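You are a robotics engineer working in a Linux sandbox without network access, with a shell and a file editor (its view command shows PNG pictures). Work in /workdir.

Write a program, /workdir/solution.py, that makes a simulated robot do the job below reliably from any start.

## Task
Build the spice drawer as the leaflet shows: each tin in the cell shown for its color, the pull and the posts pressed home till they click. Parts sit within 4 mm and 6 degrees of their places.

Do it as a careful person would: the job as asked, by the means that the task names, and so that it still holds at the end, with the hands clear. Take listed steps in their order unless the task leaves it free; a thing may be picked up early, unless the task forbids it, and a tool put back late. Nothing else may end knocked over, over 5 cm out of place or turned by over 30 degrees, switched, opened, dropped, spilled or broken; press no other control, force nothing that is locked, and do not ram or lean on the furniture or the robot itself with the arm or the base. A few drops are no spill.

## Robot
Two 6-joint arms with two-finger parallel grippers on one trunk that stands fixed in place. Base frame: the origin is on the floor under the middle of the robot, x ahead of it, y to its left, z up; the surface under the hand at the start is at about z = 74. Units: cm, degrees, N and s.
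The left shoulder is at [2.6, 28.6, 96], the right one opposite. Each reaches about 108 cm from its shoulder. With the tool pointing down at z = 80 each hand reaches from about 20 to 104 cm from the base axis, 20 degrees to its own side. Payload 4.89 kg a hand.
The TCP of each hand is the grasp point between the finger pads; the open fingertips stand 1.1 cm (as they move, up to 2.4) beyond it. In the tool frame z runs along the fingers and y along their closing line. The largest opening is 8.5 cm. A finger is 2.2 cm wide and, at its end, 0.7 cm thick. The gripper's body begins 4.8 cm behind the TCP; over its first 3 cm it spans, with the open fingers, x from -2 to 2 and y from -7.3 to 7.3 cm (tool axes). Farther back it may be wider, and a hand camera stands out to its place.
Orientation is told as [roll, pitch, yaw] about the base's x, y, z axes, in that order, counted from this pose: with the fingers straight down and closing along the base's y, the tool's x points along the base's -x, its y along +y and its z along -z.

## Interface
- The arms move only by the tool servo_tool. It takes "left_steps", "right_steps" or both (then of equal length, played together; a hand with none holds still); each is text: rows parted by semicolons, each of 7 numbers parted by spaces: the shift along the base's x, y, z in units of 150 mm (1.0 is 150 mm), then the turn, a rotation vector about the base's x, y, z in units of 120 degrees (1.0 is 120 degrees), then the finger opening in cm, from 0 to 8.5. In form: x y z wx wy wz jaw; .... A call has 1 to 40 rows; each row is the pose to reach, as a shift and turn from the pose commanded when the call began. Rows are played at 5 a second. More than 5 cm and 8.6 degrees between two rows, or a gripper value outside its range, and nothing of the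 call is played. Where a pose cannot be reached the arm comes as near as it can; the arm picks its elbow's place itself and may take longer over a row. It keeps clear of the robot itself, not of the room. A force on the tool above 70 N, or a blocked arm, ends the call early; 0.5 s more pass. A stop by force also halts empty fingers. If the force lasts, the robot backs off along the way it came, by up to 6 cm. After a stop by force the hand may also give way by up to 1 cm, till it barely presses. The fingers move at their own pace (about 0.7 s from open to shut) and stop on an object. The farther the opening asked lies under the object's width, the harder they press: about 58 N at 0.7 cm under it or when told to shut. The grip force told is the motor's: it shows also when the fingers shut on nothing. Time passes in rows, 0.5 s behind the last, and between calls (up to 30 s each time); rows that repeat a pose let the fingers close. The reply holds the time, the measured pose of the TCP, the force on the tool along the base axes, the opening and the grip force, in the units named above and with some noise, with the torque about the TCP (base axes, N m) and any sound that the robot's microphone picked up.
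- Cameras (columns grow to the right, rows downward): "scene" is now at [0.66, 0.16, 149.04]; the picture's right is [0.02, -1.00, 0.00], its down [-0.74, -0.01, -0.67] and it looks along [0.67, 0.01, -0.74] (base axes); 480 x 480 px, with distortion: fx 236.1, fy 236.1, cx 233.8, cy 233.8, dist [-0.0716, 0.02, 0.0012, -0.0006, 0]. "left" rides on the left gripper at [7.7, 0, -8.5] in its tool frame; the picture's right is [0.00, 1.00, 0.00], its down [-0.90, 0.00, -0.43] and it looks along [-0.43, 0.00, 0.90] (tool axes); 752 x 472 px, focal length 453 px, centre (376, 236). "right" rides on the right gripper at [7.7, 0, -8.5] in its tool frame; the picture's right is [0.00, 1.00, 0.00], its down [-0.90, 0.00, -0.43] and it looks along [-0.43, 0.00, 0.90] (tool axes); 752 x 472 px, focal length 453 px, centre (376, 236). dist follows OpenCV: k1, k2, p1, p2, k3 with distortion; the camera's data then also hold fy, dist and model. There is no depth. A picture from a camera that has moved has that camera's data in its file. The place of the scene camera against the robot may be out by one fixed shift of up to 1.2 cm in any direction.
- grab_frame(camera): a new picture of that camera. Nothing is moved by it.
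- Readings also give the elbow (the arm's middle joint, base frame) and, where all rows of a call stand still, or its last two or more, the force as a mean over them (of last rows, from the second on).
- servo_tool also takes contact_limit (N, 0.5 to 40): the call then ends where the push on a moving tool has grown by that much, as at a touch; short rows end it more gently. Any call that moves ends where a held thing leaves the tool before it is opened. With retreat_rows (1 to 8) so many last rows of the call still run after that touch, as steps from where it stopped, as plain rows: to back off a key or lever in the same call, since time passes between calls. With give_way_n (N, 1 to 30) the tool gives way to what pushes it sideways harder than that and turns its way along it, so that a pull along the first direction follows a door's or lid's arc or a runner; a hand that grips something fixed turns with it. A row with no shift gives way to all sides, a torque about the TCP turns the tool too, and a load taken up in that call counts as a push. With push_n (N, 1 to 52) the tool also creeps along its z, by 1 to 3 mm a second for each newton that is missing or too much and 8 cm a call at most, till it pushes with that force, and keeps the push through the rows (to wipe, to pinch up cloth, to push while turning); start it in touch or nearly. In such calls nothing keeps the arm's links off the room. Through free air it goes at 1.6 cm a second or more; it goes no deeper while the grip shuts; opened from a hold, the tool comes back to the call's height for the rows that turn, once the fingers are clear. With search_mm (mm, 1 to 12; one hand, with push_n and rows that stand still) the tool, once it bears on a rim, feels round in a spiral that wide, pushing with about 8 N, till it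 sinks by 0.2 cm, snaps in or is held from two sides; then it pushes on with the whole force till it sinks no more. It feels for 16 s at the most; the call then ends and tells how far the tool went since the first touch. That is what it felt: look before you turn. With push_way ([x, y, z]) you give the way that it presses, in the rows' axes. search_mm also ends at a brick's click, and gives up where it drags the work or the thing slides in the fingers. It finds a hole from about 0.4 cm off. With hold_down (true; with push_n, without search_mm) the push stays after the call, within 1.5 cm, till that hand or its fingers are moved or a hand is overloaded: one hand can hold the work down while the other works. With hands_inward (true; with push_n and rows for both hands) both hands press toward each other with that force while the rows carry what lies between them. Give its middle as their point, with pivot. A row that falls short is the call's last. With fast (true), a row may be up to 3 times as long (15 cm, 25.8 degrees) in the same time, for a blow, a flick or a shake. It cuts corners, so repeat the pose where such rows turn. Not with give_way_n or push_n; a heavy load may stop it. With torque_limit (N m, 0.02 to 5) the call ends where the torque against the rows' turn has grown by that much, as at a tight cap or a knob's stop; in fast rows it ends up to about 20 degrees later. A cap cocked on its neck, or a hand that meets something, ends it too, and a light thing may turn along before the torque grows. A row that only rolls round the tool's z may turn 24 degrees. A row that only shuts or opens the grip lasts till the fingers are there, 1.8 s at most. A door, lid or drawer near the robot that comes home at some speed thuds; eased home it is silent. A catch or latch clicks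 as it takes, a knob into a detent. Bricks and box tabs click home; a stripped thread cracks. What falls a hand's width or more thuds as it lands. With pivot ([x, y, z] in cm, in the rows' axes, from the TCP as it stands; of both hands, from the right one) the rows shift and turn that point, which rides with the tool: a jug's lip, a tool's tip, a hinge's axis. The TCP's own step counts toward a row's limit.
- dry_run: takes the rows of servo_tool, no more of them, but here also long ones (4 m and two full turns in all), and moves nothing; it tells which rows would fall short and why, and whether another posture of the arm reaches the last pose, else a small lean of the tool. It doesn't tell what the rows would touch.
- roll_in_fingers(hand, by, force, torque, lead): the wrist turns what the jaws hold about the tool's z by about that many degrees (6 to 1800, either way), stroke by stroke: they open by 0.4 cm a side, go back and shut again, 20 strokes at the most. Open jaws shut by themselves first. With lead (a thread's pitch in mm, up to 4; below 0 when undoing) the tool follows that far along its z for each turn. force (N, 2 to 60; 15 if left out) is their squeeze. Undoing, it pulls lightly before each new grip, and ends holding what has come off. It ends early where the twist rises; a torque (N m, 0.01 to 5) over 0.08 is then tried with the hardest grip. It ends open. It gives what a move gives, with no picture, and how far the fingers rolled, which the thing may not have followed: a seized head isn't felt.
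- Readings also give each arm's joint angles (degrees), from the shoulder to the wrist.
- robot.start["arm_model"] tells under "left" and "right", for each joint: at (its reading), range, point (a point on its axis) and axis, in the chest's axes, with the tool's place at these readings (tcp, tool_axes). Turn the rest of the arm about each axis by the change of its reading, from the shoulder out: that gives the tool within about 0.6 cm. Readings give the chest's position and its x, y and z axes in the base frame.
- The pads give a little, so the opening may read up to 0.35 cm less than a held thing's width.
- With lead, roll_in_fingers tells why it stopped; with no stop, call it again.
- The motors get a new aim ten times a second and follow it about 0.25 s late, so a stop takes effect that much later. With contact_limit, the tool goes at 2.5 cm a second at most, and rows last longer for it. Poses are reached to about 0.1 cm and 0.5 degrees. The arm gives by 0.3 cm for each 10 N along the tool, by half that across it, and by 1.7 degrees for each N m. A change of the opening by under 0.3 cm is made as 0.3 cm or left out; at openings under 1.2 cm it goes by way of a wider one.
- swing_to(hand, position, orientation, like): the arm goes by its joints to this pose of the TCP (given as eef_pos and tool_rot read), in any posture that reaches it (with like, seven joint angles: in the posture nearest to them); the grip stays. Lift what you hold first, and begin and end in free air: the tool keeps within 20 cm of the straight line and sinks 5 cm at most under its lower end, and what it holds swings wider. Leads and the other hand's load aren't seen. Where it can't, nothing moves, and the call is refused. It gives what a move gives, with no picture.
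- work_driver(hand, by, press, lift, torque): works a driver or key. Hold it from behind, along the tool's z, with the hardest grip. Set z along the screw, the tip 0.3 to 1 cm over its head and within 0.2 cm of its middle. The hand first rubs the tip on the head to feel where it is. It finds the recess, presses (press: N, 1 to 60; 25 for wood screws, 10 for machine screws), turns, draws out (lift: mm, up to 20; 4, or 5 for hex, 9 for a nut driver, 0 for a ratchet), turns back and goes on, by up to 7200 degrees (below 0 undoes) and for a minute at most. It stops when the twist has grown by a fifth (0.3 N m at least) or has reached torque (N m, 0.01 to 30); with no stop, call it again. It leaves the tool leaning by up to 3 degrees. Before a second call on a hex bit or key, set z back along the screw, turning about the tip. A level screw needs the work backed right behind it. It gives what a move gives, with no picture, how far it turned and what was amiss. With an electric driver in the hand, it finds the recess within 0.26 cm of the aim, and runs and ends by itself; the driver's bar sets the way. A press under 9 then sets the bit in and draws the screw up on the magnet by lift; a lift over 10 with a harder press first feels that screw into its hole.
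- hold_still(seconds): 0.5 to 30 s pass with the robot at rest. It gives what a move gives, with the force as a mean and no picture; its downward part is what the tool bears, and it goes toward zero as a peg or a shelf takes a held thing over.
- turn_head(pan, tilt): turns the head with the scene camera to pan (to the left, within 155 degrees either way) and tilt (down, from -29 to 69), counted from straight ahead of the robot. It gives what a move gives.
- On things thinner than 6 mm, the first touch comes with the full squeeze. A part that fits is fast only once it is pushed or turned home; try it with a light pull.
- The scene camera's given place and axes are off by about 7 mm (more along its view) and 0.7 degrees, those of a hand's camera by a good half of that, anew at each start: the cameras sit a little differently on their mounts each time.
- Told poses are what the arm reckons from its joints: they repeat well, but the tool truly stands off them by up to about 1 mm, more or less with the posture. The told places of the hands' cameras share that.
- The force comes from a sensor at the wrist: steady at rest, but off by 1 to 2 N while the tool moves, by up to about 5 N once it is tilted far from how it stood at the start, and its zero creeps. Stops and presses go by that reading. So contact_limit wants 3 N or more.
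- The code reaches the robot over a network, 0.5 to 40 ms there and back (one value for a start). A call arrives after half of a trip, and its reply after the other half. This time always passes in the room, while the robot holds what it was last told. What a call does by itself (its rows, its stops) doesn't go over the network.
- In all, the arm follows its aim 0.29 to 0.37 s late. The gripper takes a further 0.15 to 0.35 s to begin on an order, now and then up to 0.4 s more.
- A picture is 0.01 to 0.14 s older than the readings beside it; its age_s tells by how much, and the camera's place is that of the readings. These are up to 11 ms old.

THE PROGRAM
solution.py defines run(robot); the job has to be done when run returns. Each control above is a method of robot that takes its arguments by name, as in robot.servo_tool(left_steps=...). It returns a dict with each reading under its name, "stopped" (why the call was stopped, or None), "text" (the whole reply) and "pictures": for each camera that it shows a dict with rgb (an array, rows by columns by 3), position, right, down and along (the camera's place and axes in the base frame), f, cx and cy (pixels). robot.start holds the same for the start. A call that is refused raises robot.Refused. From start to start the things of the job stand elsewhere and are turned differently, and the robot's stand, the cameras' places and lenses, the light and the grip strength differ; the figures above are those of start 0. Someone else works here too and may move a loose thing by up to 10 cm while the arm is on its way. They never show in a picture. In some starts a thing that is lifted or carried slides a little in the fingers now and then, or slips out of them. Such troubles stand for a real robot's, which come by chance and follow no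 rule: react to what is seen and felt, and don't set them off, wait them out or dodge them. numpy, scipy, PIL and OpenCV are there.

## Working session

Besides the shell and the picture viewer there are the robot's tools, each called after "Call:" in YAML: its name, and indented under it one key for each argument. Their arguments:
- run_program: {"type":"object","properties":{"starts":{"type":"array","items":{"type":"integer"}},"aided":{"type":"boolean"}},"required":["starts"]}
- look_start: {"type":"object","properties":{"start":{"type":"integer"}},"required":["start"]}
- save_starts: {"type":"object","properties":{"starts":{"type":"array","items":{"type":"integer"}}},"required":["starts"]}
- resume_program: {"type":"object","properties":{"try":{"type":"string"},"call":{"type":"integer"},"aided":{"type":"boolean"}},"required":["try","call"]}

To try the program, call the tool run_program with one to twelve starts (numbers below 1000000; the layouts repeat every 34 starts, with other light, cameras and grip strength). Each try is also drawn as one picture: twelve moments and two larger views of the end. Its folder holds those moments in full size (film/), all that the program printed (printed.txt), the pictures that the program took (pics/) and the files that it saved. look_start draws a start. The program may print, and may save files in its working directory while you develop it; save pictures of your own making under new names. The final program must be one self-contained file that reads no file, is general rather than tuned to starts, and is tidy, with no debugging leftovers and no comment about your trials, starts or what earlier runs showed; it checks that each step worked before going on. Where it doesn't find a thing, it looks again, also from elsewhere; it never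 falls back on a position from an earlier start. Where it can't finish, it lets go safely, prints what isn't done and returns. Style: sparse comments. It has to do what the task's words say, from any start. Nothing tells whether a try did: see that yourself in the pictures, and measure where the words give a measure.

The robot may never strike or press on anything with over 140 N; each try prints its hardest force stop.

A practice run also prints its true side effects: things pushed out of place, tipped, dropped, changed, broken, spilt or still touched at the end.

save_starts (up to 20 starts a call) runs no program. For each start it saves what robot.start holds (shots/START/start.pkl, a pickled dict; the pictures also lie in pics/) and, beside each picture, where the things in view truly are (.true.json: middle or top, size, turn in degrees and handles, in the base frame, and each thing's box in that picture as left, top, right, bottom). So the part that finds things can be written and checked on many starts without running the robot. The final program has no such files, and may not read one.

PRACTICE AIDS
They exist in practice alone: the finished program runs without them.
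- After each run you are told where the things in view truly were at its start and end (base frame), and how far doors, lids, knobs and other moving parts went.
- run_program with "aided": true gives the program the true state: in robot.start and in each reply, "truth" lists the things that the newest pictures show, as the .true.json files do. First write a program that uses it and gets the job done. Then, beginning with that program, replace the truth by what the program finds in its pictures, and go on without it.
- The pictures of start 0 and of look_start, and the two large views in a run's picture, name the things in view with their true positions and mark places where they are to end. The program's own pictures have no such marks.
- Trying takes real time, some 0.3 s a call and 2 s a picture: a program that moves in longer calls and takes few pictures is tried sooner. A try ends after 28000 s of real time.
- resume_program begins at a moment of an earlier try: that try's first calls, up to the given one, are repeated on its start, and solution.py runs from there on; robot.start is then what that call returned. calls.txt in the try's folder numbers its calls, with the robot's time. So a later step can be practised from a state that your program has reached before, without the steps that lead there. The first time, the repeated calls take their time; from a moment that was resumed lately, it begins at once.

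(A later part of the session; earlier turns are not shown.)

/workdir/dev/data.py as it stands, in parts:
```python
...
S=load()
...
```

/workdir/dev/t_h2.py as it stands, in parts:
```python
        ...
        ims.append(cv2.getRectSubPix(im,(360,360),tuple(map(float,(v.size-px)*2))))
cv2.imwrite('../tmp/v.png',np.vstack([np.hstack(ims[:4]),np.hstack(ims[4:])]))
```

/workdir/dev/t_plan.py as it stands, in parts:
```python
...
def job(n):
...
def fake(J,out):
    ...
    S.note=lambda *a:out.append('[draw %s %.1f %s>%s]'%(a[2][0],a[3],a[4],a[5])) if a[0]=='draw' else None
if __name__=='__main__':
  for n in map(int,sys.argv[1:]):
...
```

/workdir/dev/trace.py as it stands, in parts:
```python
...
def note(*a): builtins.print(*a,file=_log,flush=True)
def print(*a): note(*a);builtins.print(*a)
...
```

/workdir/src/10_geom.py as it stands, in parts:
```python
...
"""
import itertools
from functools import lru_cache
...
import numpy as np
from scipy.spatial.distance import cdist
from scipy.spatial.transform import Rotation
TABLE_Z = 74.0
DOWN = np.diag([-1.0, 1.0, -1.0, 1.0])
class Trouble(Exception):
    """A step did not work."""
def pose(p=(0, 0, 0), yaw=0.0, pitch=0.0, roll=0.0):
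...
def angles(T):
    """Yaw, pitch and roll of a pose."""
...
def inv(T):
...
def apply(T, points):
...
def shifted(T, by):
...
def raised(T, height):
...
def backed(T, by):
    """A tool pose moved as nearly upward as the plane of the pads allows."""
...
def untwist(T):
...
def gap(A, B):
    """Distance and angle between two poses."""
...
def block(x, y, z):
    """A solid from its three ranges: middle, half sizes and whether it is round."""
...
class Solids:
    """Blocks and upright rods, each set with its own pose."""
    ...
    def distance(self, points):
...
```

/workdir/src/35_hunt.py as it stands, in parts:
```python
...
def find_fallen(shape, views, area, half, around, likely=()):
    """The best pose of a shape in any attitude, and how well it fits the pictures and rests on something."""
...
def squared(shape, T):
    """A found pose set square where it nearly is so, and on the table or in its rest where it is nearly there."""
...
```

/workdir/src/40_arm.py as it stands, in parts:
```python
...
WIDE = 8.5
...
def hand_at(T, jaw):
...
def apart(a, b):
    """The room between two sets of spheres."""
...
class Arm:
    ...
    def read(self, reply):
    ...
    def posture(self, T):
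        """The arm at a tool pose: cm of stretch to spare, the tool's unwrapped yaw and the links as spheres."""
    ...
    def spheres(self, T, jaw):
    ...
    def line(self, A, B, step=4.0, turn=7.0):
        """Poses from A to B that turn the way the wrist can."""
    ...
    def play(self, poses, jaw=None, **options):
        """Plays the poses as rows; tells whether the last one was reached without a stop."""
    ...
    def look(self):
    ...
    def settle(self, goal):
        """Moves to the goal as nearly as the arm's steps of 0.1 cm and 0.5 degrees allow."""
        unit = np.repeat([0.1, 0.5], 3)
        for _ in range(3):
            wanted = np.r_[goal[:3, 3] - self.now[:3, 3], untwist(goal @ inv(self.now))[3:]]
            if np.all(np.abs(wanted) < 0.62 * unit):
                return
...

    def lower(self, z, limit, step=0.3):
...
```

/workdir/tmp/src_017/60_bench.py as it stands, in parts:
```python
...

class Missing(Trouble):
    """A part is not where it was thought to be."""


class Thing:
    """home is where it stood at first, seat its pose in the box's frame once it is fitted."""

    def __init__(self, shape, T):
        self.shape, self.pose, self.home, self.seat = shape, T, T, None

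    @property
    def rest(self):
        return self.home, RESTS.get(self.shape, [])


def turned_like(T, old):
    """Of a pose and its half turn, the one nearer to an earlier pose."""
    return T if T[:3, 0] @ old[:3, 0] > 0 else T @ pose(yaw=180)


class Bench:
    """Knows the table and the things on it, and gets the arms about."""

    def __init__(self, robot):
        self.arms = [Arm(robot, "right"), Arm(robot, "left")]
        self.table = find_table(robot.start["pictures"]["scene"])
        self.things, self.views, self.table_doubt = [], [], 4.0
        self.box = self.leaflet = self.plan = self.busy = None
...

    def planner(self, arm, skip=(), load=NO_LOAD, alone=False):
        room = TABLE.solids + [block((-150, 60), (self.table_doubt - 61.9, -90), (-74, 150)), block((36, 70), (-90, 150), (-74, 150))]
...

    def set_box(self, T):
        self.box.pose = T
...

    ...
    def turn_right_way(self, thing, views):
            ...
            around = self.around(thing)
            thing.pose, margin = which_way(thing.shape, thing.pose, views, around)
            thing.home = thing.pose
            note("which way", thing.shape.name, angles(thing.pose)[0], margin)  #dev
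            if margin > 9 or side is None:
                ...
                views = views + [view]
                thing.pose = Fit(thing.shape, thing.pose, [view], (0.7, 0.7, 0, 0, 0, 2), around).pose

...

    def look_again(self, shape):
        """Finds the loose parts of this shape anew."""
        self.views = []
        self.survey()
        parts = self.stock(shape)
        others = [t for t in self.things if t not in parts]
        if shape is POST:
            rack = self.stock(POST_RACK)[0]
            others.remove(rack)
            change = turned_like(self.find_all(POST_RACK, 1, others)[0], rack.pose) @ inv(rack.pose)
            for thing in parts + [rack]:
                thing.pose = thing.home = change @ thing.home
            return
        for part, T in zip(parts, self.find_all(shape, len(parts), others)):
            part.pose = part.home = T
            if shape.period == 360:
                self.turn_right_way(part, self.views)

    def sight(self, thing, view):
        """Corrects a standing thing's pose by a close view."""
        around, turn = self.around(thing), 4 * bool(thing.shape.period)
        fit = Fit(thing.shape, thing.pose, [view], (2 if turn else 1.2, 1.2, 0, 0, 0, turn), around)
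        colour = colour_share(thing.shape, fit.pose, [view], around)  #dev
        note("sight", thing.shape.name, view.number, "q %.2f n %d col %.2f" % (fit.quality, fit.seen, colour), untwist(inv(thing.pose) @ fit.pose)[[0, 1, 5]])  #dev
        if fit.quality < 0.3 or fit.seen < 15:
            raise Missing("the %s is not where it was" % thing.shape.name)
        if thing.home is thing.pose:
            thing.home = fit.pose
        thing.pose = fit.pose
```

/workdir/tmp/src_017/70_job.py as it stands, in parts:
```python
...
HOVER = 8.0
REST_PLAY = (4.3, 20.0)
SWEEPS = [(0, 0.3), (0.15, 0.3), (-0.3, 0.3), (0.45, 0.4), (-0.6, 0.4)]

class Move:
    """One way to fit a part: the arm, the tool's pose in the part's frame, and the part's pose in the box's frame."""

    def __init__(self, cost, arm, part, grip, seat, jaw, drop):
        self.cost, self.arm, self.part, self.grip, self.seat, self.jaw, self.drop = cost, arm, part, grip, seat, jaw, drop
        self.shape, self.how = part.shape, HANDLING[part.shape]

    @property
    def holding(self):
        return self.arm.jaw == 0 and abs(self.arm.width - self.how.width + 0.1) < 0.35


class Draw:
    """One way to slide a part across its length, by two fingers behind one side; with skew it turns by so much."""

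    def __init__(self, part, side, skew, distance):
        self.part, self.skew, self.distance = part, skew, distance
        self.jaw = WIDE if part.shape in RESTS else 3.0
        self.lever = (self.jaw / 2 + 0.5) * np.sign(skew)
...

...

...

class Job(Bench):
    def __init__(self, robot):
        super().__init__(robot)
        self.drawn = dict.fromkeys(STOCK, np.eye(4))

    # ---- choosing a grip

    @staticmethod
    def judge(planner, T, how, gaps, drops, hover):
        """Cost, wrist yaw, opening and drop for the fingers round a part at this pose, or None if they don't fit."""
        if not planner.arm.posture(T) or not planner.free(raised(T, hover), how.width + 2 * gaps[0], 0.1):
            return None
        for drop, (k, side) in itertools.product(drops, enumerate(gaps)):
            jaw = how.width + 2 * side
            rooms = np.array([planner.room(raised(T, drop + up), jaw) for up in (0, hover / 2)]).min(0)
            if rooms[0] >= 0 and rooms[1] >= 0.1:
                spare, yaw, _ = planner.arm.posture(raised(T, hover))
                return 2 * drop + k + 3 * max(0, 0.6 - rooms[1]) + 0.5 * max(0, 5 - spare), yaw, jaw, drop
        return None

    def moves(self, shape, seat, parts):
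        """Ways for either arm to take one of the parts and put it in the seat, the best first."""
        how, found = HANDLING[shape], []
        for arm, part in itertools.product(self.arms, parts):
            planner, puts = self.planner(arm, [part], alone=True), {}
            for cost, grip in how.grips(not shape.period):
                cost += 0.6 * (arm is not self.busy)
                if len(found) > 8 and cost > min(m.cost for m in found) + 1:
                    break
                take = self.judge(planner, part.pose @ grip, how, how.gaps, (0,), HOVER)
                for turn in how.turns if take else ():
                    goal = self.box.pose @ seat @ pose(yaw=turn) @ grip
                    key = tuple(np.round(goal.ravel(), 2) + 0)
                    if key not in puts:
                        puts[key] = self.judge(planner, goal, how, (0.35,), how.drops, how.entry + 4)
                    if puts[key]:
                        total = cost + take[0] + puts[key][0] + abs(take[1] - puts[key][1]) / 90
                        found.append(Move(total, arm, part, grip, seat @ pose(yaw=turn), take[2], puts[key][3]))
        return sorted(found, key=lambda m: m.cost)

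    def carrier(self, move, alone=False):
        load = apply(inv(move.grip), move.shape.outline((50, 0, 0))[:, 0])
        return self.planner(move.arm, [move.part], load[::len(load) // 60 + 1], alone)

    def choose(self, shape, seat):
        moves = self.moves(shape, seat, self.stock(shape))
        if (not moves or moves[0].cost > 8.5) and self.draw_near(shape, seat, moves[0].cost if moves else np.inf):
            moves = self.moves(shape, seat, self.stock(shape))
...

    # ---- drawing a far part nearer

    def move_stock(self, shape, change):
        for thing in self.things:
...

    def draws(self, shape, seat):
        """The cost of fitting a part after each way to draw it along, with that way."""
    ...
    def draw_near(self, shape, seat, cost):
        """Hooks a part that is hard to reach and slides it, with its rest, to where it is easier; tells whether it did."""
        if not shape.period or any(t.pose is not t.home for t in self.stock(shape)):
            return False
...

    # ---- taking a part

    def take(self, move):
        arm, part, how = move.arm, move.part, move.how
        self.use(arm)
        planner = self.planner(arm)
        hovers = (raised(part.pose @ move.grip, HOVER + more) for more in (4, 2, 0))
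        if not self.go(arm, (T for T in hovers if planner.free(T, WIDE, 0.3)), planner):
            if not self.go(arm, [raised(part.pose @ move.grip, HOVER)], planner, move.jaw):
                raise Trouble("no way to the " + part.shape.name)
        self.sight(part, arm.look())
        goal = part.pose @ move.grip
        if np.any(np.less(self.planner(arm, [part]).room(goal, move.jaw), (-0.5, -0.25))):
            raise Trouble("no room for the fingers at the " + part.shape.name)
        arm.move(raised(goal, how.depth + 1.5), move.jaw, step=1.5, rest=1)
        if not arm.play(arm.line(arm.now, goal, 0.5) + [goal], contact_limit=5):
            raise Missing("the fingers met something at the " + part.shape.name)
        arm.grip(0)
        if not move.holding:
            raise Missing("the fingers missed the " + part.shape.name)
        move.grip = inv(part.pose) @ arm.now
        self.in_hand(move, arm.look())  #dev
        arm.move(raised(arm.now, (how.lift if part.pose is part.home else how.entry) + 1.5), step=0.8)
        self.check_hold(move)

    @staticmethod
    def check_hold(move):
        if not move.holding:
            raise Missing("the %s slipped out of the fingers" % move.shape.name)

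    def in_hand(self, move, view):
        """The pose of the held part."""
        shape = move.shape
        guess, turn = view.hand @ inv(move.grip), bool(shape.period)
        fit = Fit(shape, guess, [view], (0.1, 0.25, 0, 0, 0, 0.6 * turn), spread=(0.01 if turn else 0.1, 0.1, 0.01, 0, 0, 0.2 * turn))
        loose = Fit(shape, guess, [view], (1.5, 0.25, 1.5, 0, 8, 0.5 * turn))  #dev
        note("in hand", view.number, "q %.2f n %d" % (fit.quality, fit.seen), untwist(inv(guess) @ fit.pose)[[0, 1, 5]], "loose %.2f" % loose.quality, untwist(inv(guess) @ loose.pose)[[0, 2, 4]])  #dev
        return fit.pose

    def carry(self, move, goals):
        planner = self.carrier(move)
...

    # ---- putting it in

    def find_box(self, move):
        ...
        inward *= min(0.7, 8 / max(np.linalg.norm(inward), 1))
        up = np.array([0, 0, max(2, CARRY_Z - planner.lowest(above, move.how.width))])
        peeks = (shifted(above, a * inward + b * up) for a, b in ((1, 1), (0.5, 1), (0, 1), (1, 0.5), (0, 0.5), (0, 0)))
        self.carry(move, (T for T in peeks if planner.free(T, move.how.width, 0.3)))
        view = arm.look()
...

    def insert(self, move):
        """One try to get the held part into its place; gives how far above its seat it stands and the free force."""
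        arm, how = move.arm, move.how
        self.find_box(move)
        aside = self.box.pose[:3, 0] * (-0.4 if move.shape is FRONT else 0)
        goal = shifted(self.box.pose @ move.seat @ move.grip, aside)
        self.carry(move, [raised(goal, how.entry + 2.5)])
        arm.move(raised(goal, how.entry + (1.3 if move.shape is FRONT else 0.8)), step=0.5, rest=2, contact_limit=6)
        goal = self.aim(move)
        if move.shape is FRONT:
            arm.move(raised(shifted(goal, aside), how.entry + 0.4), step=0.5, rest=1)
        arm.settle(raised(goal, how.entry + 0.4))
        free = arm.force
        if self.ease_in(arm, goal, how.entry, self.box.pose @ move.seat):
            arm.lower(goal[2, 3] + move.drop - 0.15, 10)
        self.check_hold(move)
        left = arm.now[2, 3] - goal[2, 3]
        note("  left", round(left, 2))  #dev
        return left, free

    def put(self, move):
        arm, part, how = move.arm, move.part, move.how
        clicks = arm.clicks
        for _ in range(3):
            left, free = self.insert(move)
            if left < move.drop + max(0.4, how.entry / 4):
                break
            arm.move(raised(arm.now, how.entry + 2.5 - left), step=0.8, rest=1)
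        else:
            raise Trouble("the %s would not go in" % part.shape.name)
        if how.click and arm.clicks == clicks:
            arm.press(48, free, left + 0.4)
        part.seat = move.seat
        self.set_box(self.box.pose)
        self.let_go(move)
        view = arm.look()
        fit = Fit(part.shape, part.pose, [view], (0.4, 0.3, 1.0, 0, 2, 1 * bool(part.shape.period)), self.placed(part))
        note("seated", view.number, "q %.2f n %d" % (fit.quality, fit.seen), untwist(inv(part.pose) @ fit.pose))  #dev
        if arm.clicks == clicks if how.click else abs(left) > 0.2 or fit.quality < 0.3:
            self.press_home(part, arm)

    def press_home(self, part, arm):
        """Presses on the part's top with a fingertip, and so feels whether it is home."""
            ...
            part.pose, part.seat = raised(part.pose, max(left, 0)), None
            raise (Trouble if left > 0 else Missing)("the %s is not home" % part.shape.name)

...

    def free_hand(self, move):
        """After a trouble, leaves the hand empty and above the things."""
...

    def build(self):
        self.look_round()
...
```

```bash
cd /workdir; python3 - <<'E'
def sub(path, old, new):
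    s=open(path).read(); assert s.count(old)==1, (path, s.count(old), old); open(path,'w').write(s.replace(old,new))
def between(path, a, b, new):
    s=open(path).read(); i=s.index(a); j=s.index(b,i) if b else len(s); open(path,'w').write(s[:i]+new+s[j:])
p='src/60_bench.py'
between(p,'class Missing(Trouble)','def turned_like','''class Thing:
    """home is its place in its rest or on the table, seat its pose in the box's frame once it is fitted.

    misses counts how often it was not found where it was thought to be.
    """

    def __init__(self, shape, T):
        self.shape, self.pose, self.home, self.seat, self.misses = shape, T, T, None, 0

    @property
    def at_home(self):
        return self.pose is self.home

    @property
    def upright(self):
        return self.pose[2, 2] > 0.9999

    @property
    def rest(self):
        return self.home, RESTS.get(self.shape, [])


''')
between(p,'    def planner(self','    def set_box','''    def stand(self):
        """The leaflet with its stand, or the whole strip that it may be in."""
        leaflet, half = (self.table @ pose((6, 0, 0)), 40) if self.leaflet is None else (self.leaflet, 22)
        return leaflet @ pose(pitch=30), [block((-0.7, 5), (-half, half), (0, 30.5))]

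    def planner(self, arm, skip=(), load=NO_LOAD, alone=False):
        room = TABLE.solids + [block((-150, 60), (self.table_doubt - 61.9, -90), (-74, 150)), block((36, 70), (-90, 150), (-74, 150))]
        walls = [(self.table, room), self.stand(), (np.eye(4), [block((-10, 21), (-57, 57), (0, 81))])]
        things = self.placed(*skip) + [t.rest for t in self.things if not (t in skip and t.at_home and len(load))]
        if self.plan is None:
            things.append((self.table, [block((-35, 35), (-60, 60), (0, 13))]))
        return Planner(arm, None if alone else self.other(arm), walls, things, load)

''')
between(p,'    def look_again',None,'''    def look_again(self, shape):
        """Finds the box and the loose parts of this shape anew."""
        self.views = []
        self.survey()
        inside = [t for t in self.things if t.seat is not None]
        fit = Fit(BOX, self.box.pose, self.views, (0.5, 0.5, 0, 0, 0, 1), self.placed(self.box))
        note("box again q %.2f" % fit.quality, untwist(inv(self.box.pose) @ fit.pose))  #dev
        if fit.quality < 0.4:
            others = [t for t in self.things if t not in inside + [self.box]]
            self.set_box(turned_like(self.find_all(BOX, 1, others)[0], self.box.pose))
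        standing = [t for t in self.stock(shape) if t.at_home and t.misses < 2]
        others = [t for t in self.things if t.shape is not shape or t in inside]
        if shape is POST:
            rack = self.stock(POST_RACK)[0]
            others.remove(rack)
            T = turned_like(self.find_all(POST_RACK, 1, others)[0], rack.pose)
            self.move_stock(POST, T @ inv(rack.pose))
            rack.pose = rack.home = T
        elif standing:
            poses = find(shape, len(self.stock(shape)), self.views, self.table, (34, 59), others)
            costs = [[gap(part.pose, T)[0] for T in poses] for part in standing]
            pairs = [(standing[i], poses[j]) for i, j in zip(*linear_sum_assignment(costs))]
            standing = [part for part, _ in pairs]
            for part, T in pairs:
                note("again", shape.name, untwist(inv(part.pose) @ turned_like(T, part.pose)))  #dev
                part.pose = part.home = turned_like(T, part.pose)
        for part in self.stock(shape):
            if part not in standing:
                self.hunt(part)

    def views_round(self, point, heading):
        """Close views of a point from three sides."""
        views = []
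        for yaw in np.degrees(np.arctan2(point[1], point[0])) + heading + np.array([0, 120, 240]):
            sight = apply(pose(yaw=yaw), (0.5, 0, -0.87))
            for arm in self.nearest_arms(point):
                view = self.view_of(arm, point, 33, sight=sight)
                if view:
                    views.append(view)
                    break
        return views

    def hunt(self, part):
        """Finds a part that may lie anywhere in any attitude, beginning where it was last known."""
        shape, around = part.shape, self.around(part) + [self.stand()]
        table = raised(self.table, TABLE_Z - self.table[2, 3])
        likely, views, best = [part.pose, part.home], [], (0, None)
        for attempt in range(5):
            place = np.r_[apply(likely[0], shape.middle)[:2], TABLE_Z]
            views = self.views_round(place + (0, 0, 2), 40 * attempt) + views[:3]
            area = shifted(table, place - table[:3, 3])
            quality, T = find_fallen(shape, views + self.views, area, [20 + shape.high[0] / 2] * 2, around, likely)
            off = np.linalg.norm(apply(T, shape.middle)[:2] - place[:2])
            note("hunt", shape.name, [v.number for v in views[:3]], "q %.2f off %.1f" % (quality, off), apply(T, shape.middle), T[2, :3])  #dev
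            best = max(best, (quality * (off < 12), T), key=lambda found: found[0])
            if best[0] > 0.52 - 0.05 * attempt:
                return self.set_found(part, squared(shape, best[1]))
            if quality < 0.4 and attempt % 2:
                self.survey(7 * (attempt - 2))
                T = find_fallen(shape, self.views, table, (35, 60), around)[1]
            likely = [T] + likely
        raise Trouble("the %s was not found" % shape.name)

    @staticmethod
    def set_found(part, T):
        note("found", part.shape.name, apply(T, part.shape.middle), angles(T))  #dev
        part.pose = T
        if part.upright and abs(T[2, 3] - TABLE_Z - part.shape.top) < 0.01:
            part.pose = part.home = T if part.shape.period == 360 else turned_like(T, part.home)

    def move_stock(self, shape, change):
        for thing in self.things:
            if thing.shape is shape:
                at_home, thing.home = thing.at_home, change @ thing.home
                thing.pose = thing.home if at_home else thing.pose

    def sight(self, part, view):
        """Corrects an upright part's pose by a close view, or tells that it isn't there."""
        fit = Fit(part.shape, part.pose, [view], (0.45, 0.45, 0, 0, 0, 1.5 * bool(part.shape.period)), self.around(part))
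        note("sight", part.shape.name, view.number, "q %.2f n %d" % (fit.quality, fit.seen), untwist(inv(part.pose) @ fit.pose)[[0, 1, 5]])  #dev
        if fit.seen >= 15:
            if fit.quality < 0.27:
                part.misses += 1
                raise Trouble("the %s is not where it was" % part.shape.name)
            part.home, part.pose = fit.pose if part.at_home else part.home, fit.pose
''')
sub('src/10_geom.py','from scipy.spatial.distance','from scipy.optimize import linear_sum_assignment\nfrom scipy.spatial.distance')

p='src/70_job.py'
between(p,'class Move:','class Draw:','''class Move:
    """One way to handle a part: the arm, the tool's pose in the part's frame, the width held and the opening before.

    seat is the part's pose in the box's frame when it is fitted, drop how far above that it is let go.
    """

    def __init__(self, cost, arm, part, grip, width, jaw, seat=None, drop=0):
        self.cost, self.arm, self.part, self.grip, self.width, self.jaw = cost, arm, part, grip, width, jaw
        self.shape, self.how, self.seat, self.drop = part.shape, HANDLING[part.shape], seat, drop
        self.depth = self.how.depth if part.upright else 4.5
        self.tries = 0

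    @property
    def holding(self):
        return self.arm.jaw == 0 and abs(self.arm.width - self.width + 0.1) < 0.35


''')
sub(p,'''        self.drawn = dict.fromkeys(STOCK, np.eye(4))
''','''        self.drawn = dict.fromkeys(STOCK, np.eye(4))
        self.current = None
''')
between(p,'    @staticmethod\n    def judge','    # ---- drawing','''    @staticmethod
    def judge(planner, T, width, gaps, drops=(0,), hover=HOVER):
        """Cost, wrist yaw, opening and drop for the fingers round a part at this pose, or None if they don't fit."""
        if not planner.arm.posture(T) or not planner.free(backed(T, hover), width + 2 * gaps[0], 0.1):
            return None
        for drop, (k, side) in itertools.product(drops, enumerate(gaps)):
            jaw = width + 2 * side
            rooms = np.array([planner.room(backed(T, drop + up), jaw) for up in (0, hover / 2)]).min(0)
            if rooms[0] >= 0 and rooms[1] >= 0.1:
                spare, yaw, _ = planner.arm.posture(backed(T, hover))
                return 2 * drop + k + 3 * max(0, 0.6 - rooms[1]) + 0.5 * max(0, 5 - spare), yaw, jaw, drop
        return None

    def moves(self, shape, seat, parts):
        """Ways for either arm to take one of the upright parts and put it in the seat, the best first."""
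        how, found = HANDLING[shape], []
        for arm, part in itertools.product(self.arms, [p for p in parts if p.upright]):
            planner, puts = self.planner(arm, [part], alone=True), {}
            for cost, grip in how.grips(not shape.period):
                cost += 0.6 * (arm is not self.busy) + 2 * part.at_home
                if len(found) > 8 and cost > min(m.cost for m in found) + 1:
                    break
                grip = raised(grip, max(0, TABLE_Z + 0.1 - planner.lowest(part.pose @ grip, how.width)))
                take = self.judge(planner, part.pose @ grip, how.width, how.gaps)
                for turn in how.turns if take else ():
                    goal = self.box.pose @ seat @ pose(yaw=turn) @ grip
                    key = tuple(np.round(goal.ravel(), 2) + 0)
                    if key not in puts:
                        puts[key] = self.judge(planner, goal, how.width, (0.35,), how.drops, how.entry + 4)
                    if puts[key]:
                        total = cost + take[0] + puts[key][0] + abs(take[1] - puts[key][1]) / 90
                        found.append(Move(total, arm, part, grip, how.width, take[2], seat @ pose(yaw=turn), puts[key][3]))
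        return sorted(found, key=lambda m: m.cost)

    def carrier(self, move, alone=False):
        load = apply(inv(move.grip), move.shape.outline((50, 0, 0))[:, 0])
        return self.planner(move.arm, [move.part], load[::len(load) // 60 + 1], alone)

    def choose(self, shape, seat):
        moves = self.moves(shape, seat, self.stock(shape))
        if (not moves or moves[0].cost > 10.5) and self.draw_near(shape, seat, moves[0].cost if moves else np.inf):
            self.look_again(shape)
            moves = self.moves(shape, seat, self.stock(shape))
        for move in moves[:4] + moves[4::len(moves) // 12 + 1]:
            start = raised(move.part.pose @ move.grip, move.how.lift + 1.5)
            goal = raised(self.box.pose @ move.seat @ move.grip, move.how.entry + 2.5)
            if self.carrier(move, alone=True).route(start, goal, move.width, 60):
                note("chose", shape.name, move.arm.name, round(move.cost, 1), "grip", move.grip[:3, 3], angles(move.grip @ DOWN), "put", angles(goal @ DOWN), round(move.jaw, 1), move.drop)  #dev
                return move
        raise Trouble("no arm can bring the %s to its place" % shape.name)

''')
between(p,'    def move_stock','    def draws','')
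sub(p,'any(t.pose is not t.home for t in self.stock(shape))','not all(t.at_home for t in self.stock(shape))')
between(p,'    # ---- taking a part','    # ---- putting it in','''    # ---- taking a part

    def take(self, move):
        arm, part = move.arm, move.part
        self.use(arm)
        planner = self.planner(arm)
        hovers = (backed(part.pose @ move.grip, HOVER + more) for more in (4, 2, 0))
        if not self.go(arm, (T for T in hovers if planner.free(T, WIDE, 0.3)), planner):
            if not self.go(arm, [backed(part.pose @ move.grip, HOVER)], planner, move.jaw):
                raise Trouble("no way to the " + part.shape.name)
        if part.upright:
            self.sight(part, arm.look())
        goal = part.pose @ move.grip
        if np.any(np.less(self.planner(arm, [part]).room(goal, move.jaw), (-0.5, -0.25))):
            raise Trouble("no room for the fingers at the " + part.shape.name)
        self.current = move
        arm.move(backed(goal, move.depth + 1.5), move.jaw, step=1.5, rest=1)
        if arm.play(arm.line(arm.now, goal, 0.5) + [goal], contact_limit=5) or gap(arm.now, goal)[0] < 0.2:
            arm.grip(0)
        if not move.holding:
            part.misses += 1
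            raise Trouble("the fingers missed the " + part.shape.name)
        move.grip = inv(part.pose) @ arm.now
        arm.move(backed(arm.now, (move.how.lift if part.at_home else move.how.entry) + 1.5), step=0.8)
        self.check_hold(move)

    @staticmethod
    def check_hold(move):
        if not move.holding:
            move.part.pose = move.arm.now @ inv(move.grip)
            raise Trouble("the %s slipped out of the fingers" % move.shape.name)

    def in_hand(self, move, view):
        """The pose of the held part; where it has plainly slid in the fingers, the grip is set right."""
        shape, turn = move.shape, bool(move.shape.period)
        square = pose(yaw=angles(move.grip @ DOWN)[0] * (not turn))
        guess = view.hand @ inv(move.grip) @ square
        firm = Fit(shape, guess, [view], (0.1 if turn else 0.35, 0.25, 0, 0, 0, 0.6 * turn),
                   spread=(0.01 if turn else 0.15, 0.1, 0.01, 0, 0, 0.2 * turn))
        slid = Fit(shape, guess, [view], (1.5, 0.25, 2.0, 0, 8, 0.5 * turn))
        note("in hand", view.number, "q %.2f n %d" % (firm.quality, firm.seen), untwist(inv(guess) @ firm.pose)[[0, 1, 5]], "loose %.2f" % slid.quality, untwist(inv(guess) @ slid.pose)[[0, 2, 4]])  #dev
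        margin = 0.12 if move.tries > 1 else 0.33 if shape in (LONG, SHORT, RAIL) else 0.25
        if slid.quality > firm.quality + margin and np.greater(gap(guess, slid.pose), (0.5, 2.5)).any():
            note("  SLID")  #dev
            move.grip = square @ inv(slid.pose) @ view.hand
            firm = slid
        return firm.pose @ inv(square)

    def carry(self, move, goals):
        there = self.go(move.arm, goals, self.carrier(move), move.width, holding=True)
        self.check_hold(move)
        if not there:
            raise Trouble("no way on with the " + move.shape.name)

    def let_go(self, move):
        arm = move.arm
        arm.grip(max(arm.width, move.width + 0.7))
        arm.move(backed(arm.now, move.depth + 1), step=1)
        arm.move(backed(arm.now, 5), WIDE, step=1.2, rest=1)
        self.current = None

    def set_down(self, move):
        """Leaves the held part at the place kept for it."""
        arm, part, lift = move.arm, move.part, move.how.lift
        self.carry(move, [backed(part.pose @ move.grip, lift + 2 if part.at_home else move.how.entry + 1.5)])
        goal = part.pose @ move.grip
        if part.at_home and lift > 0.3:
            view = arm.look()
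            goal = part.pose @ inv(self.in_hand(move, view)) @ view.hand
            arm.move(raised(goal, lift + 0.5), step=0.5, contact_limit=5)
            self.ease_in(arm, goal, lift, part.pose)
            arm.lower(goal[2, 3] - 0.3, 5)
        elif arm.move(backed(goal, 0.8), step=0.5, contact_limit=5):
            arm.move(backed(goal, -0.5), step=0.12, contact_limit=3)
        self.let_go(move)

    # ---- standing a fallen part up

    def takes(self, part, arm):
        """All ways for the arm to get hold of a part as it lies, the best first."""
        planner, found = self.planner(arm, [part], alone=True), []
        for cost, grip, width in any_grips(part.shape):
            T = part.pose @ grip
            fits = T[2, 2] < -0.6 and abs(T[2, 1]) < 0.75 and self.judge(planner, T, width, HANDLING[part.shape].gaps)
            if fits and planner.lowest(T, width) > TABLE_Z:
                found.append(Move(cost + fits[0] + 5 * (1 + T[2, 2]), arm, part, grip, width, fits[2]))
        return sorted(found, key=lambda m: m.cost)

    def spots(self, part):
        """Poses of a part that stands upright on a free place of the table, the best first."""
        shape, things, found = part.shape, Solids(self.around(part) + [self.stand()]), []
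        corners = np.linspace(shape.low, shape.high, 12) * (1, 0, 0) + (0, 0, shape.low[2] + 1)
        for x, y, yaw in itertools.product(range(-30, 31, 3), range(-45, 46, 3), range(0, 180, 30)):
            T = self.table @ pose((x, y, 0), yaw)
            T[2, 3] = TABLE_Z - shape.low[2]
            points = apply(T, corners)
            room = things.distance(points).min() - shape.high[1]
            if room > 2.5 and np.all(np.abs(apply(inv(self.table), points)[:, :2]) < (30, 55)):
                found.append((np.hypot(T[0, 3] - 66, T[1, 3]) - 3 * min(room, 7), T))
        return [T for _, T in sorted(found, key=lambda f: f[0])]

    def meeting(self, giver, taker):
        """A pose of the part in the air at which one hand can take it from the other, or None."""
        a, b = giver.grip[:3, 2], taker.grip[:3, 2]
        if not -0.3 < a @ b < 0.8 or apart(hand_at(giver.grip, giver.jaw), hand_at(taker.grip, taker.jaw)) < 0.6:
            return None
        across, up = (b - a) * giver.arm.side / np.linalg.norm(a - b), -(a + b) / np.linalg.norm(a + b)
        frame = pose((giver.grip[:3, 3] + taker.grip[:3, 3]) / 2)
        frame[:3, :3] = np.c_[np.cross(across, up), across, up]
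        planners = [self.planner(m.arm, [m.part], alone=True) for m in (giver, taker)]
        for yaw, x in itertools.product((0, 25, -25, 50, -50), (58, 48, 68)):
            T = pose((x, 0, 102), yaw) @ inv(frame)
            stops = [[T @ m.grip, T @ m.grip @ WITHDRAWN] for m in (giver, taker)]
            if all(planner.free(P, WIDE, 2) for planner, poses in zip(planners, stops) for P in poses):
                room = [apart(giver.arm.spheres(stops[0][i], giver.jaw), taker.arm.spheres(stops[1][j], taker.jaw))
                        for i, j in ((0, 0), (0, 1), (1, 0))]
                if room[0] > 0.59 and min(room[1:]) > 4.2:
                    return T
        return None

    def plan_rescue(self, part):
        """A way to take a fallen part, a way to stand it up, and where it changes hands between them, if it has to."""
        takes = sorted((m for arm in self.arms for m in self.takes(part, arm)), key=lambda m: m.cost)
        spots = self.spots(part)[:40:4]
        planners = {arm: self.planner(arm, [part], alone=True) for arm in self.arms}
        for take, spot, yaw in itertools.product(takes, spots, range(0, 360, 180 if part.shape.period else 30)):
            T = spot @ pose(yaw=yaw) @ take.grip
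            planner = planners[take.arm]
            if T[2, 2] < -0.68 and abs(T[2, 1]) < 0.1 and self.judge(planner, T, take.width, (0.5,)):
                return take, take, None, spot @ pose(yaw=yaw)
        lying = part.pose
        for spot in spots[::3]:
            part.pose = spot
            leaves = {arm: self.takes(part, self.other(arm)) for arm in self.arms}
            part.pose = lying
            for take, leave in sorted(((t, m) for t in takes[:200] for m in leaves[t.arm]), key=lambda p: p[0].cost + p[1].cost):
                meeting = self.meeting(take, leave)
                if meeting is not None:
                    return take, leave, meeting, spot
        return None

    def hand_over(self, giver, taker, meeting):
        part, lying = giver.part, giver.part.pose
        self.carry(giver, [meeting @ giver.grip])
        part.pose = giver.arm.now @ inv(giver.grip)
        goal = part.pose @ taker.grip
        if self.go(taker.arm, [goal @ WITHDRAWN], self.planner(taker.arm), taker.jaw):
            if taker.arm.move(goal, step=0.5, rest=1, contact_limit=5):
                taker.arm.grip(0)
            if not taker.holding:
                taker.arm.grip(taker.jaw)
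                taker.arm.move(goal @ WITHDRAWN, step=1.5)
        if not taker.holding:
            self.park(taker.arm)
            part.pose = lying
            raise Trouble("the %s could not change hands" % part.shape.name)
        self.current = taker
        giver.arm.grip(giver.jaw)
        giver.arm.move(giver.arm.now @ WITHDRAWN, step=1.5)
        self.use(taker.arm)

    def stand_up(self, part):
        """Stands a part upright on a free place of the table, if there is a way to."""
        plan = self.plan_rescue(part)
        if plan:
            take, leave, meeting, spot = plan
            note("rescue", part.shape.name, take.arm.name, round(take.cost, 1), "w", take.width, take.grip[:3, 3], angles(part.pose @ take.grip @ DOWN), "spot", spot[:3, 3], angles(spot @ leave.grip @ DOWN), meeting is not None and [angles(meeting @ m.grip @ DOWN) for m in (take, leave)])  #dev
            self.take(take)
            if meeting is not None:
                self.hand_over(take, leave, meeting)
            part.pose = spot
            self.set_down(leave)
            self.hunt(part)
        else: note("no rescue")  #dev

''')
sub(p,'REST_PLAY =','WITHDRAWN = pose((0, 0, -11))\nREST_PLAY =')
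sub(p,'''        up = np.array([0, 0, max(2, CARRY_Z - planner.lowest(above, move.how.width))])''','''        up = np.array([0, 0, max(2, CARRY_Z - planner.lowest(above, move.width))])''')
sub(p,'planner.free(T, move.how.width, 0.3)','planner.free(T, move.width, 0.3)')
between(p,'    def insert(self','    def press_home','''    def insert(self, move):
        """One try to get the held part into its place; gives how far above its seat it stands and the free force."""
        arm, how = move.arm, move.how
        self.find_box(move)
        aside = self.box.pose[:3, 0] * (-0.4 if move.shape is FRONT else 0)
        goal = shifted(self.box.pose @ move.seat @ move.grip, aside)
        self.carry(move, [raised(goal, how.entry + 2.5)])
        arm.move(raised(goal, how.entry + (1.3 if move.shape is FRONT else 0.8)), step=0.5, rest=2, contact_limit=6)
        self.check_hold(move)
        goal = self.aim(move)
        if move.shape is FRONT:
            arm.move(raised(shifted(goal, aside), how.entry + 0.4), step=0.5, rest=1)
        arm.settle(raised(goal, how.entry + 0.4))
        free = arm.force
        if self.ease_in(arm, goal, how.entry, self.box.pose @ move.seat):
            arm.lower(goal[2, 3] + move.drop - 0.15, 10)
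        self.check_hold(move)
        left = arm.now[2, 3] - goal[2, 3]
        note("  left", round(left, 2))  #dev
        return left, free

    def put(self, move):
        arm, part, how = move.arm, move.part, move.how
        clicks = arm.clicks
        for move.tries in (1, 2, 3):
            left, free = self.insert(move)
            if left < move.drop + (how.entry / 2 if how.click else max(0.4, how.entry / 4)):
                break
            arm.move(raised(arm.now, how.entry + 2.5 - left), step=0.8, rest=1)
        else:
            raise Trouble("the %s would not go in" % part.shape.name)
        if how.click and arm.clicks == clicks:
            arm.press(48, free, left + 0.4)
        part.seat = move.seat
        self.set_box(self.box.pose)
        self.let_go(move)
        view = arm.look()
        fit = Fit(part.shape, part.pose, [view], (0.4, 0.3, 1.0, 0, 2, 1 * bool(part.shape.period)), self.placed(part))
        note("seated", view.number, "q %.2f n %d" % (fit.quality, fit.seen), untwist(inv(part.pose) @ fit.pose))  #dev
        if arm.clicks == clicks if how.click else abs(left) > 0.2 or fit.quality < 0.3:
            self.press_home(part, arm)

''')
sub(p,'raise (Trouble if left > 0 else Missing)("the %s is not home"','raise Trouble("the %s is not home"')
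between(p,'    def free_hand','    def build','''    def free_hand(self):
        """After a trouble, leaves the hand empty and above the things."""
        move = self.current
        if move and move.holding:
            try:
                self.set_down(move)
            except Trouble:
                if move.holding:
                    move.arm.lower(TABLE_Z, 4, step=0.5)
                    move.part.pose = move.arm.now @ inv(move.grip)
        if self.current and self.planner(move.arm).lowest(move.arm.now, move.width) < CARRY_Z - 2 or move and move.holding:
            self.let_go(move)
        self.current = None

    def fit(self, shape, seat):
        for tries_left in range(5, -1, -1):
            try:
                if tries_left < 5:
                    self.look_again(shape)
                for part in self.stock(shape):
                    if not part.at_home and not self.moves(shape, seat, [part]):
                        self.stand_up(part)
                move = self.choose(shape, seat)
                self.take(move)
                return self.put(move)
            except Trouble as trouble:
                note("TROUBLE", trouble)  #dev
                self.free_hand()
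                if not tries_left:
                    raise

''')
E
grep -n "Missing\|put_back\|how.width" src/*.py
```

```text
src/70_job.py:75:                grip = raised(grip, max(0, TABLE_Z + 0.1 - planner.lowest(part.pose @ grip, how.width)))
src/70_job.py:76:                take = self.judge(planner, part.pose @ grip, how.width, how.gaps)
src/70_job.py:81:                        puts[key] = self.judge(planner, goal, how.width, (0.35,), how.drops, how.entry + 4)
src/70_job.py:84:                        found.append(Move(total, arm, part, grip, how.width, take[2], seat @ pose(yaw=turn), puts[key][3]))
```

```bash
cd /workdir; cat > dev/ed.py <<'E'
def sub(path, old, new):
    s=open(path).read(); assert s.count(old)==1, (path, s.count(old), old); open(path,'w').write(s.replace(old,new))
def between(path, a, b, new):
    s=open(path).read(); i=s.index(a); j=s.index(b,i) if b else len(s); open(path,'w').write(s[:i]+new+s[j:])
G,P,V,H,A,L,B,J=['/workdir/src/%s.py'%n for n in ('10_geom','20_parts','30_vision','35_hunt','40_arm','50_plan','60_bench','70_job')]
E
python3 - <<'E'
import sys;sys.path.insert(0,'dev')
from ed import *
between(J,'    def free_hand','    def build','''    def free_hand(self):
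        """After a trouble, leaves the hand empty and above the things."""
        move = self.current
        if move and move.holding:
            with contextlib.suppress(Trouble):
                self.set_down(move)
        if self.current:
            if move.holding:
                move.arm.lower(TABLE_Z, 4, step=0.5)
                move.part.pose = move.arm.now @ inv(move.grip)
            self.let_go(move)

    def fit(self, shape, seat):
        for tries_left in range(5, -1, -1):
            try:
                for part in self.stock(shape):
                    if not part.at_home and not self.moves(shape, seat, [part]):
                        self.stand_up(part)
                move = self.choose(shape, seat)
                self.take(move)
                return self.put(move)
            except Trouble as trouble:
                note("TROUBLE", trouble)  #dev
                self.free_hand()
                if not tries_left:
                    raise
            self.look_again(shape)

''')
sub(G,'import itertools','import contextlib\nimport itertools')
sub(J,'''        arm.move(backed(arm.now, move.depth + 1), step=1)
        arm.move(backed(arm.now, 5), WIDE, step=1.2, rest=1)
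''','''        if arm.now[2, 3] < CARRY_Z + 7:
            arm.move(backed(arm.now, move.depth + 1), step=1)
            arm.move(backed(arm.now, 5), WIDE, step=1.2, rest=1)
''')
sub(J,'''        for move.tries in (1, 2, 3):
            left''','''        for _ in range(3):
            move.tries += 1
            left''')
sub(J,'''            self.park(taker.arm)
            part.pose = lying
''','''            self.park(taker.arm)
            self.check_hold(giver)
            part.pose = lying
''')
sub(J,'''            self.set_down(leave)
            self.hunt(part)''','''            self.set_down(leave)
            self.views = []
            self.hunt(part)''')
sub(B,'''                return self.set_found(part, squared(shape, best[1]))
''','''                return self.set_found(part, squared(shape, best[1]), views)
''')
between(B,'    @staticmethod\n    def set_found','    def move_stock','''    def set_found(self, part, T, views):
        note("found", part.shape.name, apply(T, part.shape.middle), angles(T))  #dev
        part.pose = T
        if part.upright and abs(T[2, 3] - TABLE_Z - part.shape.top) < 0.01:
            part.home = T
        if part.upright and part.shape.period == 360:
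            self.turn_right_way(part, views)

''')
sub(B,'''    @property
    def rest(self):''','''    def correct(self, T):
        self.home, self.pose = T if self.at_home else self.home, T

    @property
    def rest(self):''')
sub(B,'''            part.home, part.pose = fit.pose if part.at_home else part.home, fit.pose''','''            part.correct(fit.pose)''')
sub(B,'''                part.pose = part.home = turned_like(T, part.pose)''','''                part.correct(turned_like(T, part.pose))''')
sub(B,'''            rack.pose = rack.home = T''','''            rack.correct(T)''')
sub(B,'''            thing.pose, margin = which_way(thing.shape, thing.pose, views, around)
            thing.home = thing.pose
''','''            T, margin = which_way(thing.shape, thing.pose, views, around)
            thing.correct(T)
''')
sub(B,'''                thing.pose = Fit(thing.shape, thing.pose, [view], (0.7, 0.7, 0, 0, 0, 2), around).pose''','''                thing.correct(Fit(thing.shape, thing.pose, [view], (0.7, 0.7, 0, 0, 0, 2), around).pose)''')
E
cat > dev/t_rescue.py <<'E'
from t_plan import *
rng=np.random.default_rng(1)
ATT={'long':[(0,90)],'short':[(0,-90)],'rail':[(0,90)],'pull':[(0,180),(0,31),(0,-90)],'post':[(90,0)],'blue':[(90,0)]}
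want=sys.argv[1].split(',')
for n in map(int,sys.argv[2:]):
    J=job(n);out=[];fake(J,[])
    for sh in S.STOCK:
      for pitch,roll in ATT.get(sh.name.split()[0],[]) if sh.name.split()[0] in want or want==['all'] else []:
        part=J.stock(sh)[0];things=S.Solids(J.around(part)+[J.stand()])
        for k in range(3000):
            u=rng.uniform(0,.8);p=part.home[:3,3]*(1-u)+J.box.pose[:3,3]*u+rng.normal(0,5,3)
            T=S.pose(p,rng.uniform(0,360),pitch,roll)@S.pose(-sh.middle);pts=S.apply(T,sh.outline((0,50,0))[:,0]) if sh.period else S.apply(T,np.r_[sh.edges[:,0]])
            dz=74-pts[:,2].min() if sh.period else 74+sh.high[0]-p[2]
            T=S.raised(T,dz);pts[:,2]+=dz
            if things.distance(pts).min()>0.1 and np.all(np.abs(S.apply(S.inv(J.table),pts)[:,:2])<(35,60)): break
        else: out.append(sh.name[:2]+' noplace');continue
        part.pose=T;t=time.time();plan=J.plan_rescue(part);t=time.time()-t
        if plan: take,leave,meet,spot=plan;out.append('%s%d:%s%s(%.0f,%.0fs)'%(sh.name[:2],roll,take.arm.name[0],'H' if meet is not None else '',take.cost,t))
        else: out.append('%s%d:NONE[%d takes, gap %.1f, at %.0f %.0f](%.0fs)'%(sh.name[:2],roll,sum(len(J.takes(part,a)) for a in J.arms),things.distance(pts).min(),*T[:2,3],t))
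        part.pose=part.home
    print(n,' '.join(out),flush=True)
E
cd dev; export OMP_NUM_THREADS=1 OPENBLAS_NUM_THREADS=1; (timeout 560 python3 t_rescue.py all 0 2 3 4 8 17 > ../tmp/a.txt 2>&1 & timeout 560 python3 t_rescue.py all 1 5 11 14 19 21 > ../tmp/b.txt 2>&1; wait); cat ../tmp/a.txt ../tmp/b.txt
```

```text
0 bl0:r(5,1s) sh-90:lH(2,2s) lo noplace po0:NONE[0 takes, gap 0.6, at 76 -16](3s) ra90:NONE[0 takes, gap 0.7, at 72 -14](5s) pu180:lH(2,3s) pu31:NONE[0 takes, gap 0.2, at 86 21](4s) pu-90:lH(3,5s)
2 bl0:r(3,1s) sh-90:NONE[140 takes, gap 0.4, at 85 49](2s) lo noplace po0:NONE[0 takes, gap 1.2, at 77 -23](3s) ra90:lH(4,3s) pu180:NONE[9 takes, gap 1.2, at 91 21](4s) pu31:NONE[0 takes, gap 8.9, at 92 47](5s) pu-90:NONE[24 takes, gap 4.5, at 95 23](4s)
3 bl0:rH(1,2s) sh-90:NONE[4 takes, gap 0.2, at 76 27](2s) lo noplace po0:NONE[0 takes, gap 1.4, at 76 -28](4s) ra90:rH(1,2s) pu180:NONE[30 takes, gap 0.6, at 87 16](5s) pu31:NONE[0 takes, gap 0.7, at 89 23](5s) pu-90:lH(1,4s)
4 bl0:NONE[10 takes, gap 0.1, at 79 -26](1s) sh-90:lH(2,2s) lo noplace po0:NONE[44 takes, gap 0.5, at 78 -25](4s) ra90:NONE[48 takes, gap 0.7, at 81 -38](3s) pu180:lH(2,4s) pu31:NONE[0 takes, gap 3.7, at 98 34](5s) pu-90:lH(2,5s)
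8 bl0:r(4,1s) sh-90:lH(1,2s) lo90:NONE[0 takes, gap 0.2, at 87 7](2s) po0:NONE[0 takes, gap 3.7, at 91 -15](2s) ra90:NONE[252 takes, gap 3.8, at 64 -23](3s) pu180:lH(2,2s) pu31:NONE[0 takes, gap 7.4, at 90 48](6s) pu-90:NONE[1 takes, gap 0.3, at 80 34](7s)
17 bl0:NONE[0 takes, gap 0.3, at 81 -12](1s) sh-90:NONE[39 takes, gap 0.5, at 70 46](2s) lo noplace po0:NONE[0 takes, gap 0.3, at 79 -15](3s) ra90:rH(4,3s) pu180:NONE[220 takes, gap 5.7, at 86 33](5s) pu31:NONE[0 takes, gap 5.9, at 87 31](5s) pu-90:NONE[106 takes, gap 3.3, at 81 32](6s)
1 bl0:NONE[16 takes, gap 1.4, at 71 -13](1s) sh-90:NONE[38 takes, gap 1.8, at 93 29](2s) lo noplace po0:NONE[4 takes, gap 0.2, at 84 -36](4s) ra90:NONE[2 takes, gap 0.8, at 72 -13](3s) pu180:NONE[72 takes, gap 2.5, at 94 40](3s) pu31:NONE[0 takes, gap 3.4, at 92 45](2s) pu-90:lH(3,3s)
5 bl0:rH(4,1s) sh-90:lH(0,2s) lo noplace po0:NONE[0 takes, gap 0.8, at 79 -17](4s) ra90:rH(4,3s) pu180:lH(3,3s) pu31:NONE[0 takes, gap 8.7, at 94 29](4s) pu-90:lH(2,3s)
11 bl0:rH(1,1s) sh-90:NONE[172 takes, gap 1.7, at 84 49](3s) lo noplace po0:NONE[0 takes, gap 0.4, at 93 -24](3s) ra90:rH(1,3s) pu180:NONE[36 takes, gap 2.3, at 98 23](3s) pu31:NONE[0 takes, gap 5.5, at 104 29](4s) pu-90:NONE[0 takes, gap 1.9, at 109 25](3s)
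14 bl0:rH(1,1s) sh-90:NONE[44 takes, gap 0.7, at 87 23](2s) lo noplace po0:NONE[0 takes, gap 1.1, at 79 -30](4s) ra90:NONE[10 takes, gap 0.3, at 78 -39](2s) pu180:lH(7,4s) pu31:NONE[0 takes, gap 2.3, at 90 26](4s) pu-90:NONE[22 takes, gap 0.3, at 83 15](4s)
19 bl0:r(3,1s) sh-90:rH(1,2s) lo noplace po0:NONE[0 takes, gap 1.1, at 45 -78](3s) ra90:NONE[120 takes, gap 0.2, at 31 -70](3s) pu180:NONE[54 takes, gap 6.0, at 99 -40](4s) pu31:NONE[0 takes, gap 1.4, at 80 -41](4s) pu-90:rH(2,2s)
21 bl0:r(3,1s) sh-90:lH(0,2s) lo noplace po0:NONE[0 takes, gap 1.7, at 67 -11](3s) ra90:rH(0,2s) pu180:lH(5,3s) pu31:NONE[0 takes, gap 0.5, at 91 20](4s) pu-90:lH(6,3s)
```

```bash
cd /workdir/dev; cat > t_x.py <<'E'
from t_plan import *
import matplotlib; matplotlib.use('Agg'); import matplotlib.pyplot as plt
def draw(ax,J,extra=()):
    for T,solids,c in [(J.table,S.TABLE.solids,'#dfd')]+[(*t.rest,'tan') for t in J.things]+[(t.pose,t.shape.solids,'gray') for t in J.things]+[(*J.stand(),'#ccf')]+list(extra):
        for s in solids:
            P=S.apply(T,s[:3]+s[3:6]*np.array(list(S.itertools.product((1,-1),repeat=3))))[:,:2];h=cv2.convexHull(P.astype(np.float32))[:,0]
            ax.fill(-h[:,1],h[:,0],color=c,ec='k',lw=.3)
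    ax.plot([-42,42],[6,6],'ro');ax.set_aspect('equal');ax.set_xlim(-85,85);ax.set_ylim(0,130)
if __name__=='__main__':
    f,a=plt.subplots(2,3,figsize=(18,10))
    for ax,n in zip(a.ravel(),(0,2,8,17,11,19)):
        J=job(n);fake(J,[]);sp=J.spots(J.stock(S.SHORT)[0])[:40:4];draw(ax,J,[(T,S.SHORT.solids,'r') for T in sp]);ax.set_title(n)
    plt.tight_layout();plt.savefig('../tmp/v.png',dpi=80)
E
python3 t_x.py
```

```text
Traceback (most recent call last):
  File "/workdir/dev/t_x.py", line 2, in <module>
    import matplotlib; matplotlib.use('Agg'); import matplotlib.pyplot as plt
    ^^^^^^^^^^^^^^^^^
ModuleNotFoundError: No module named 'matplotlib'
```

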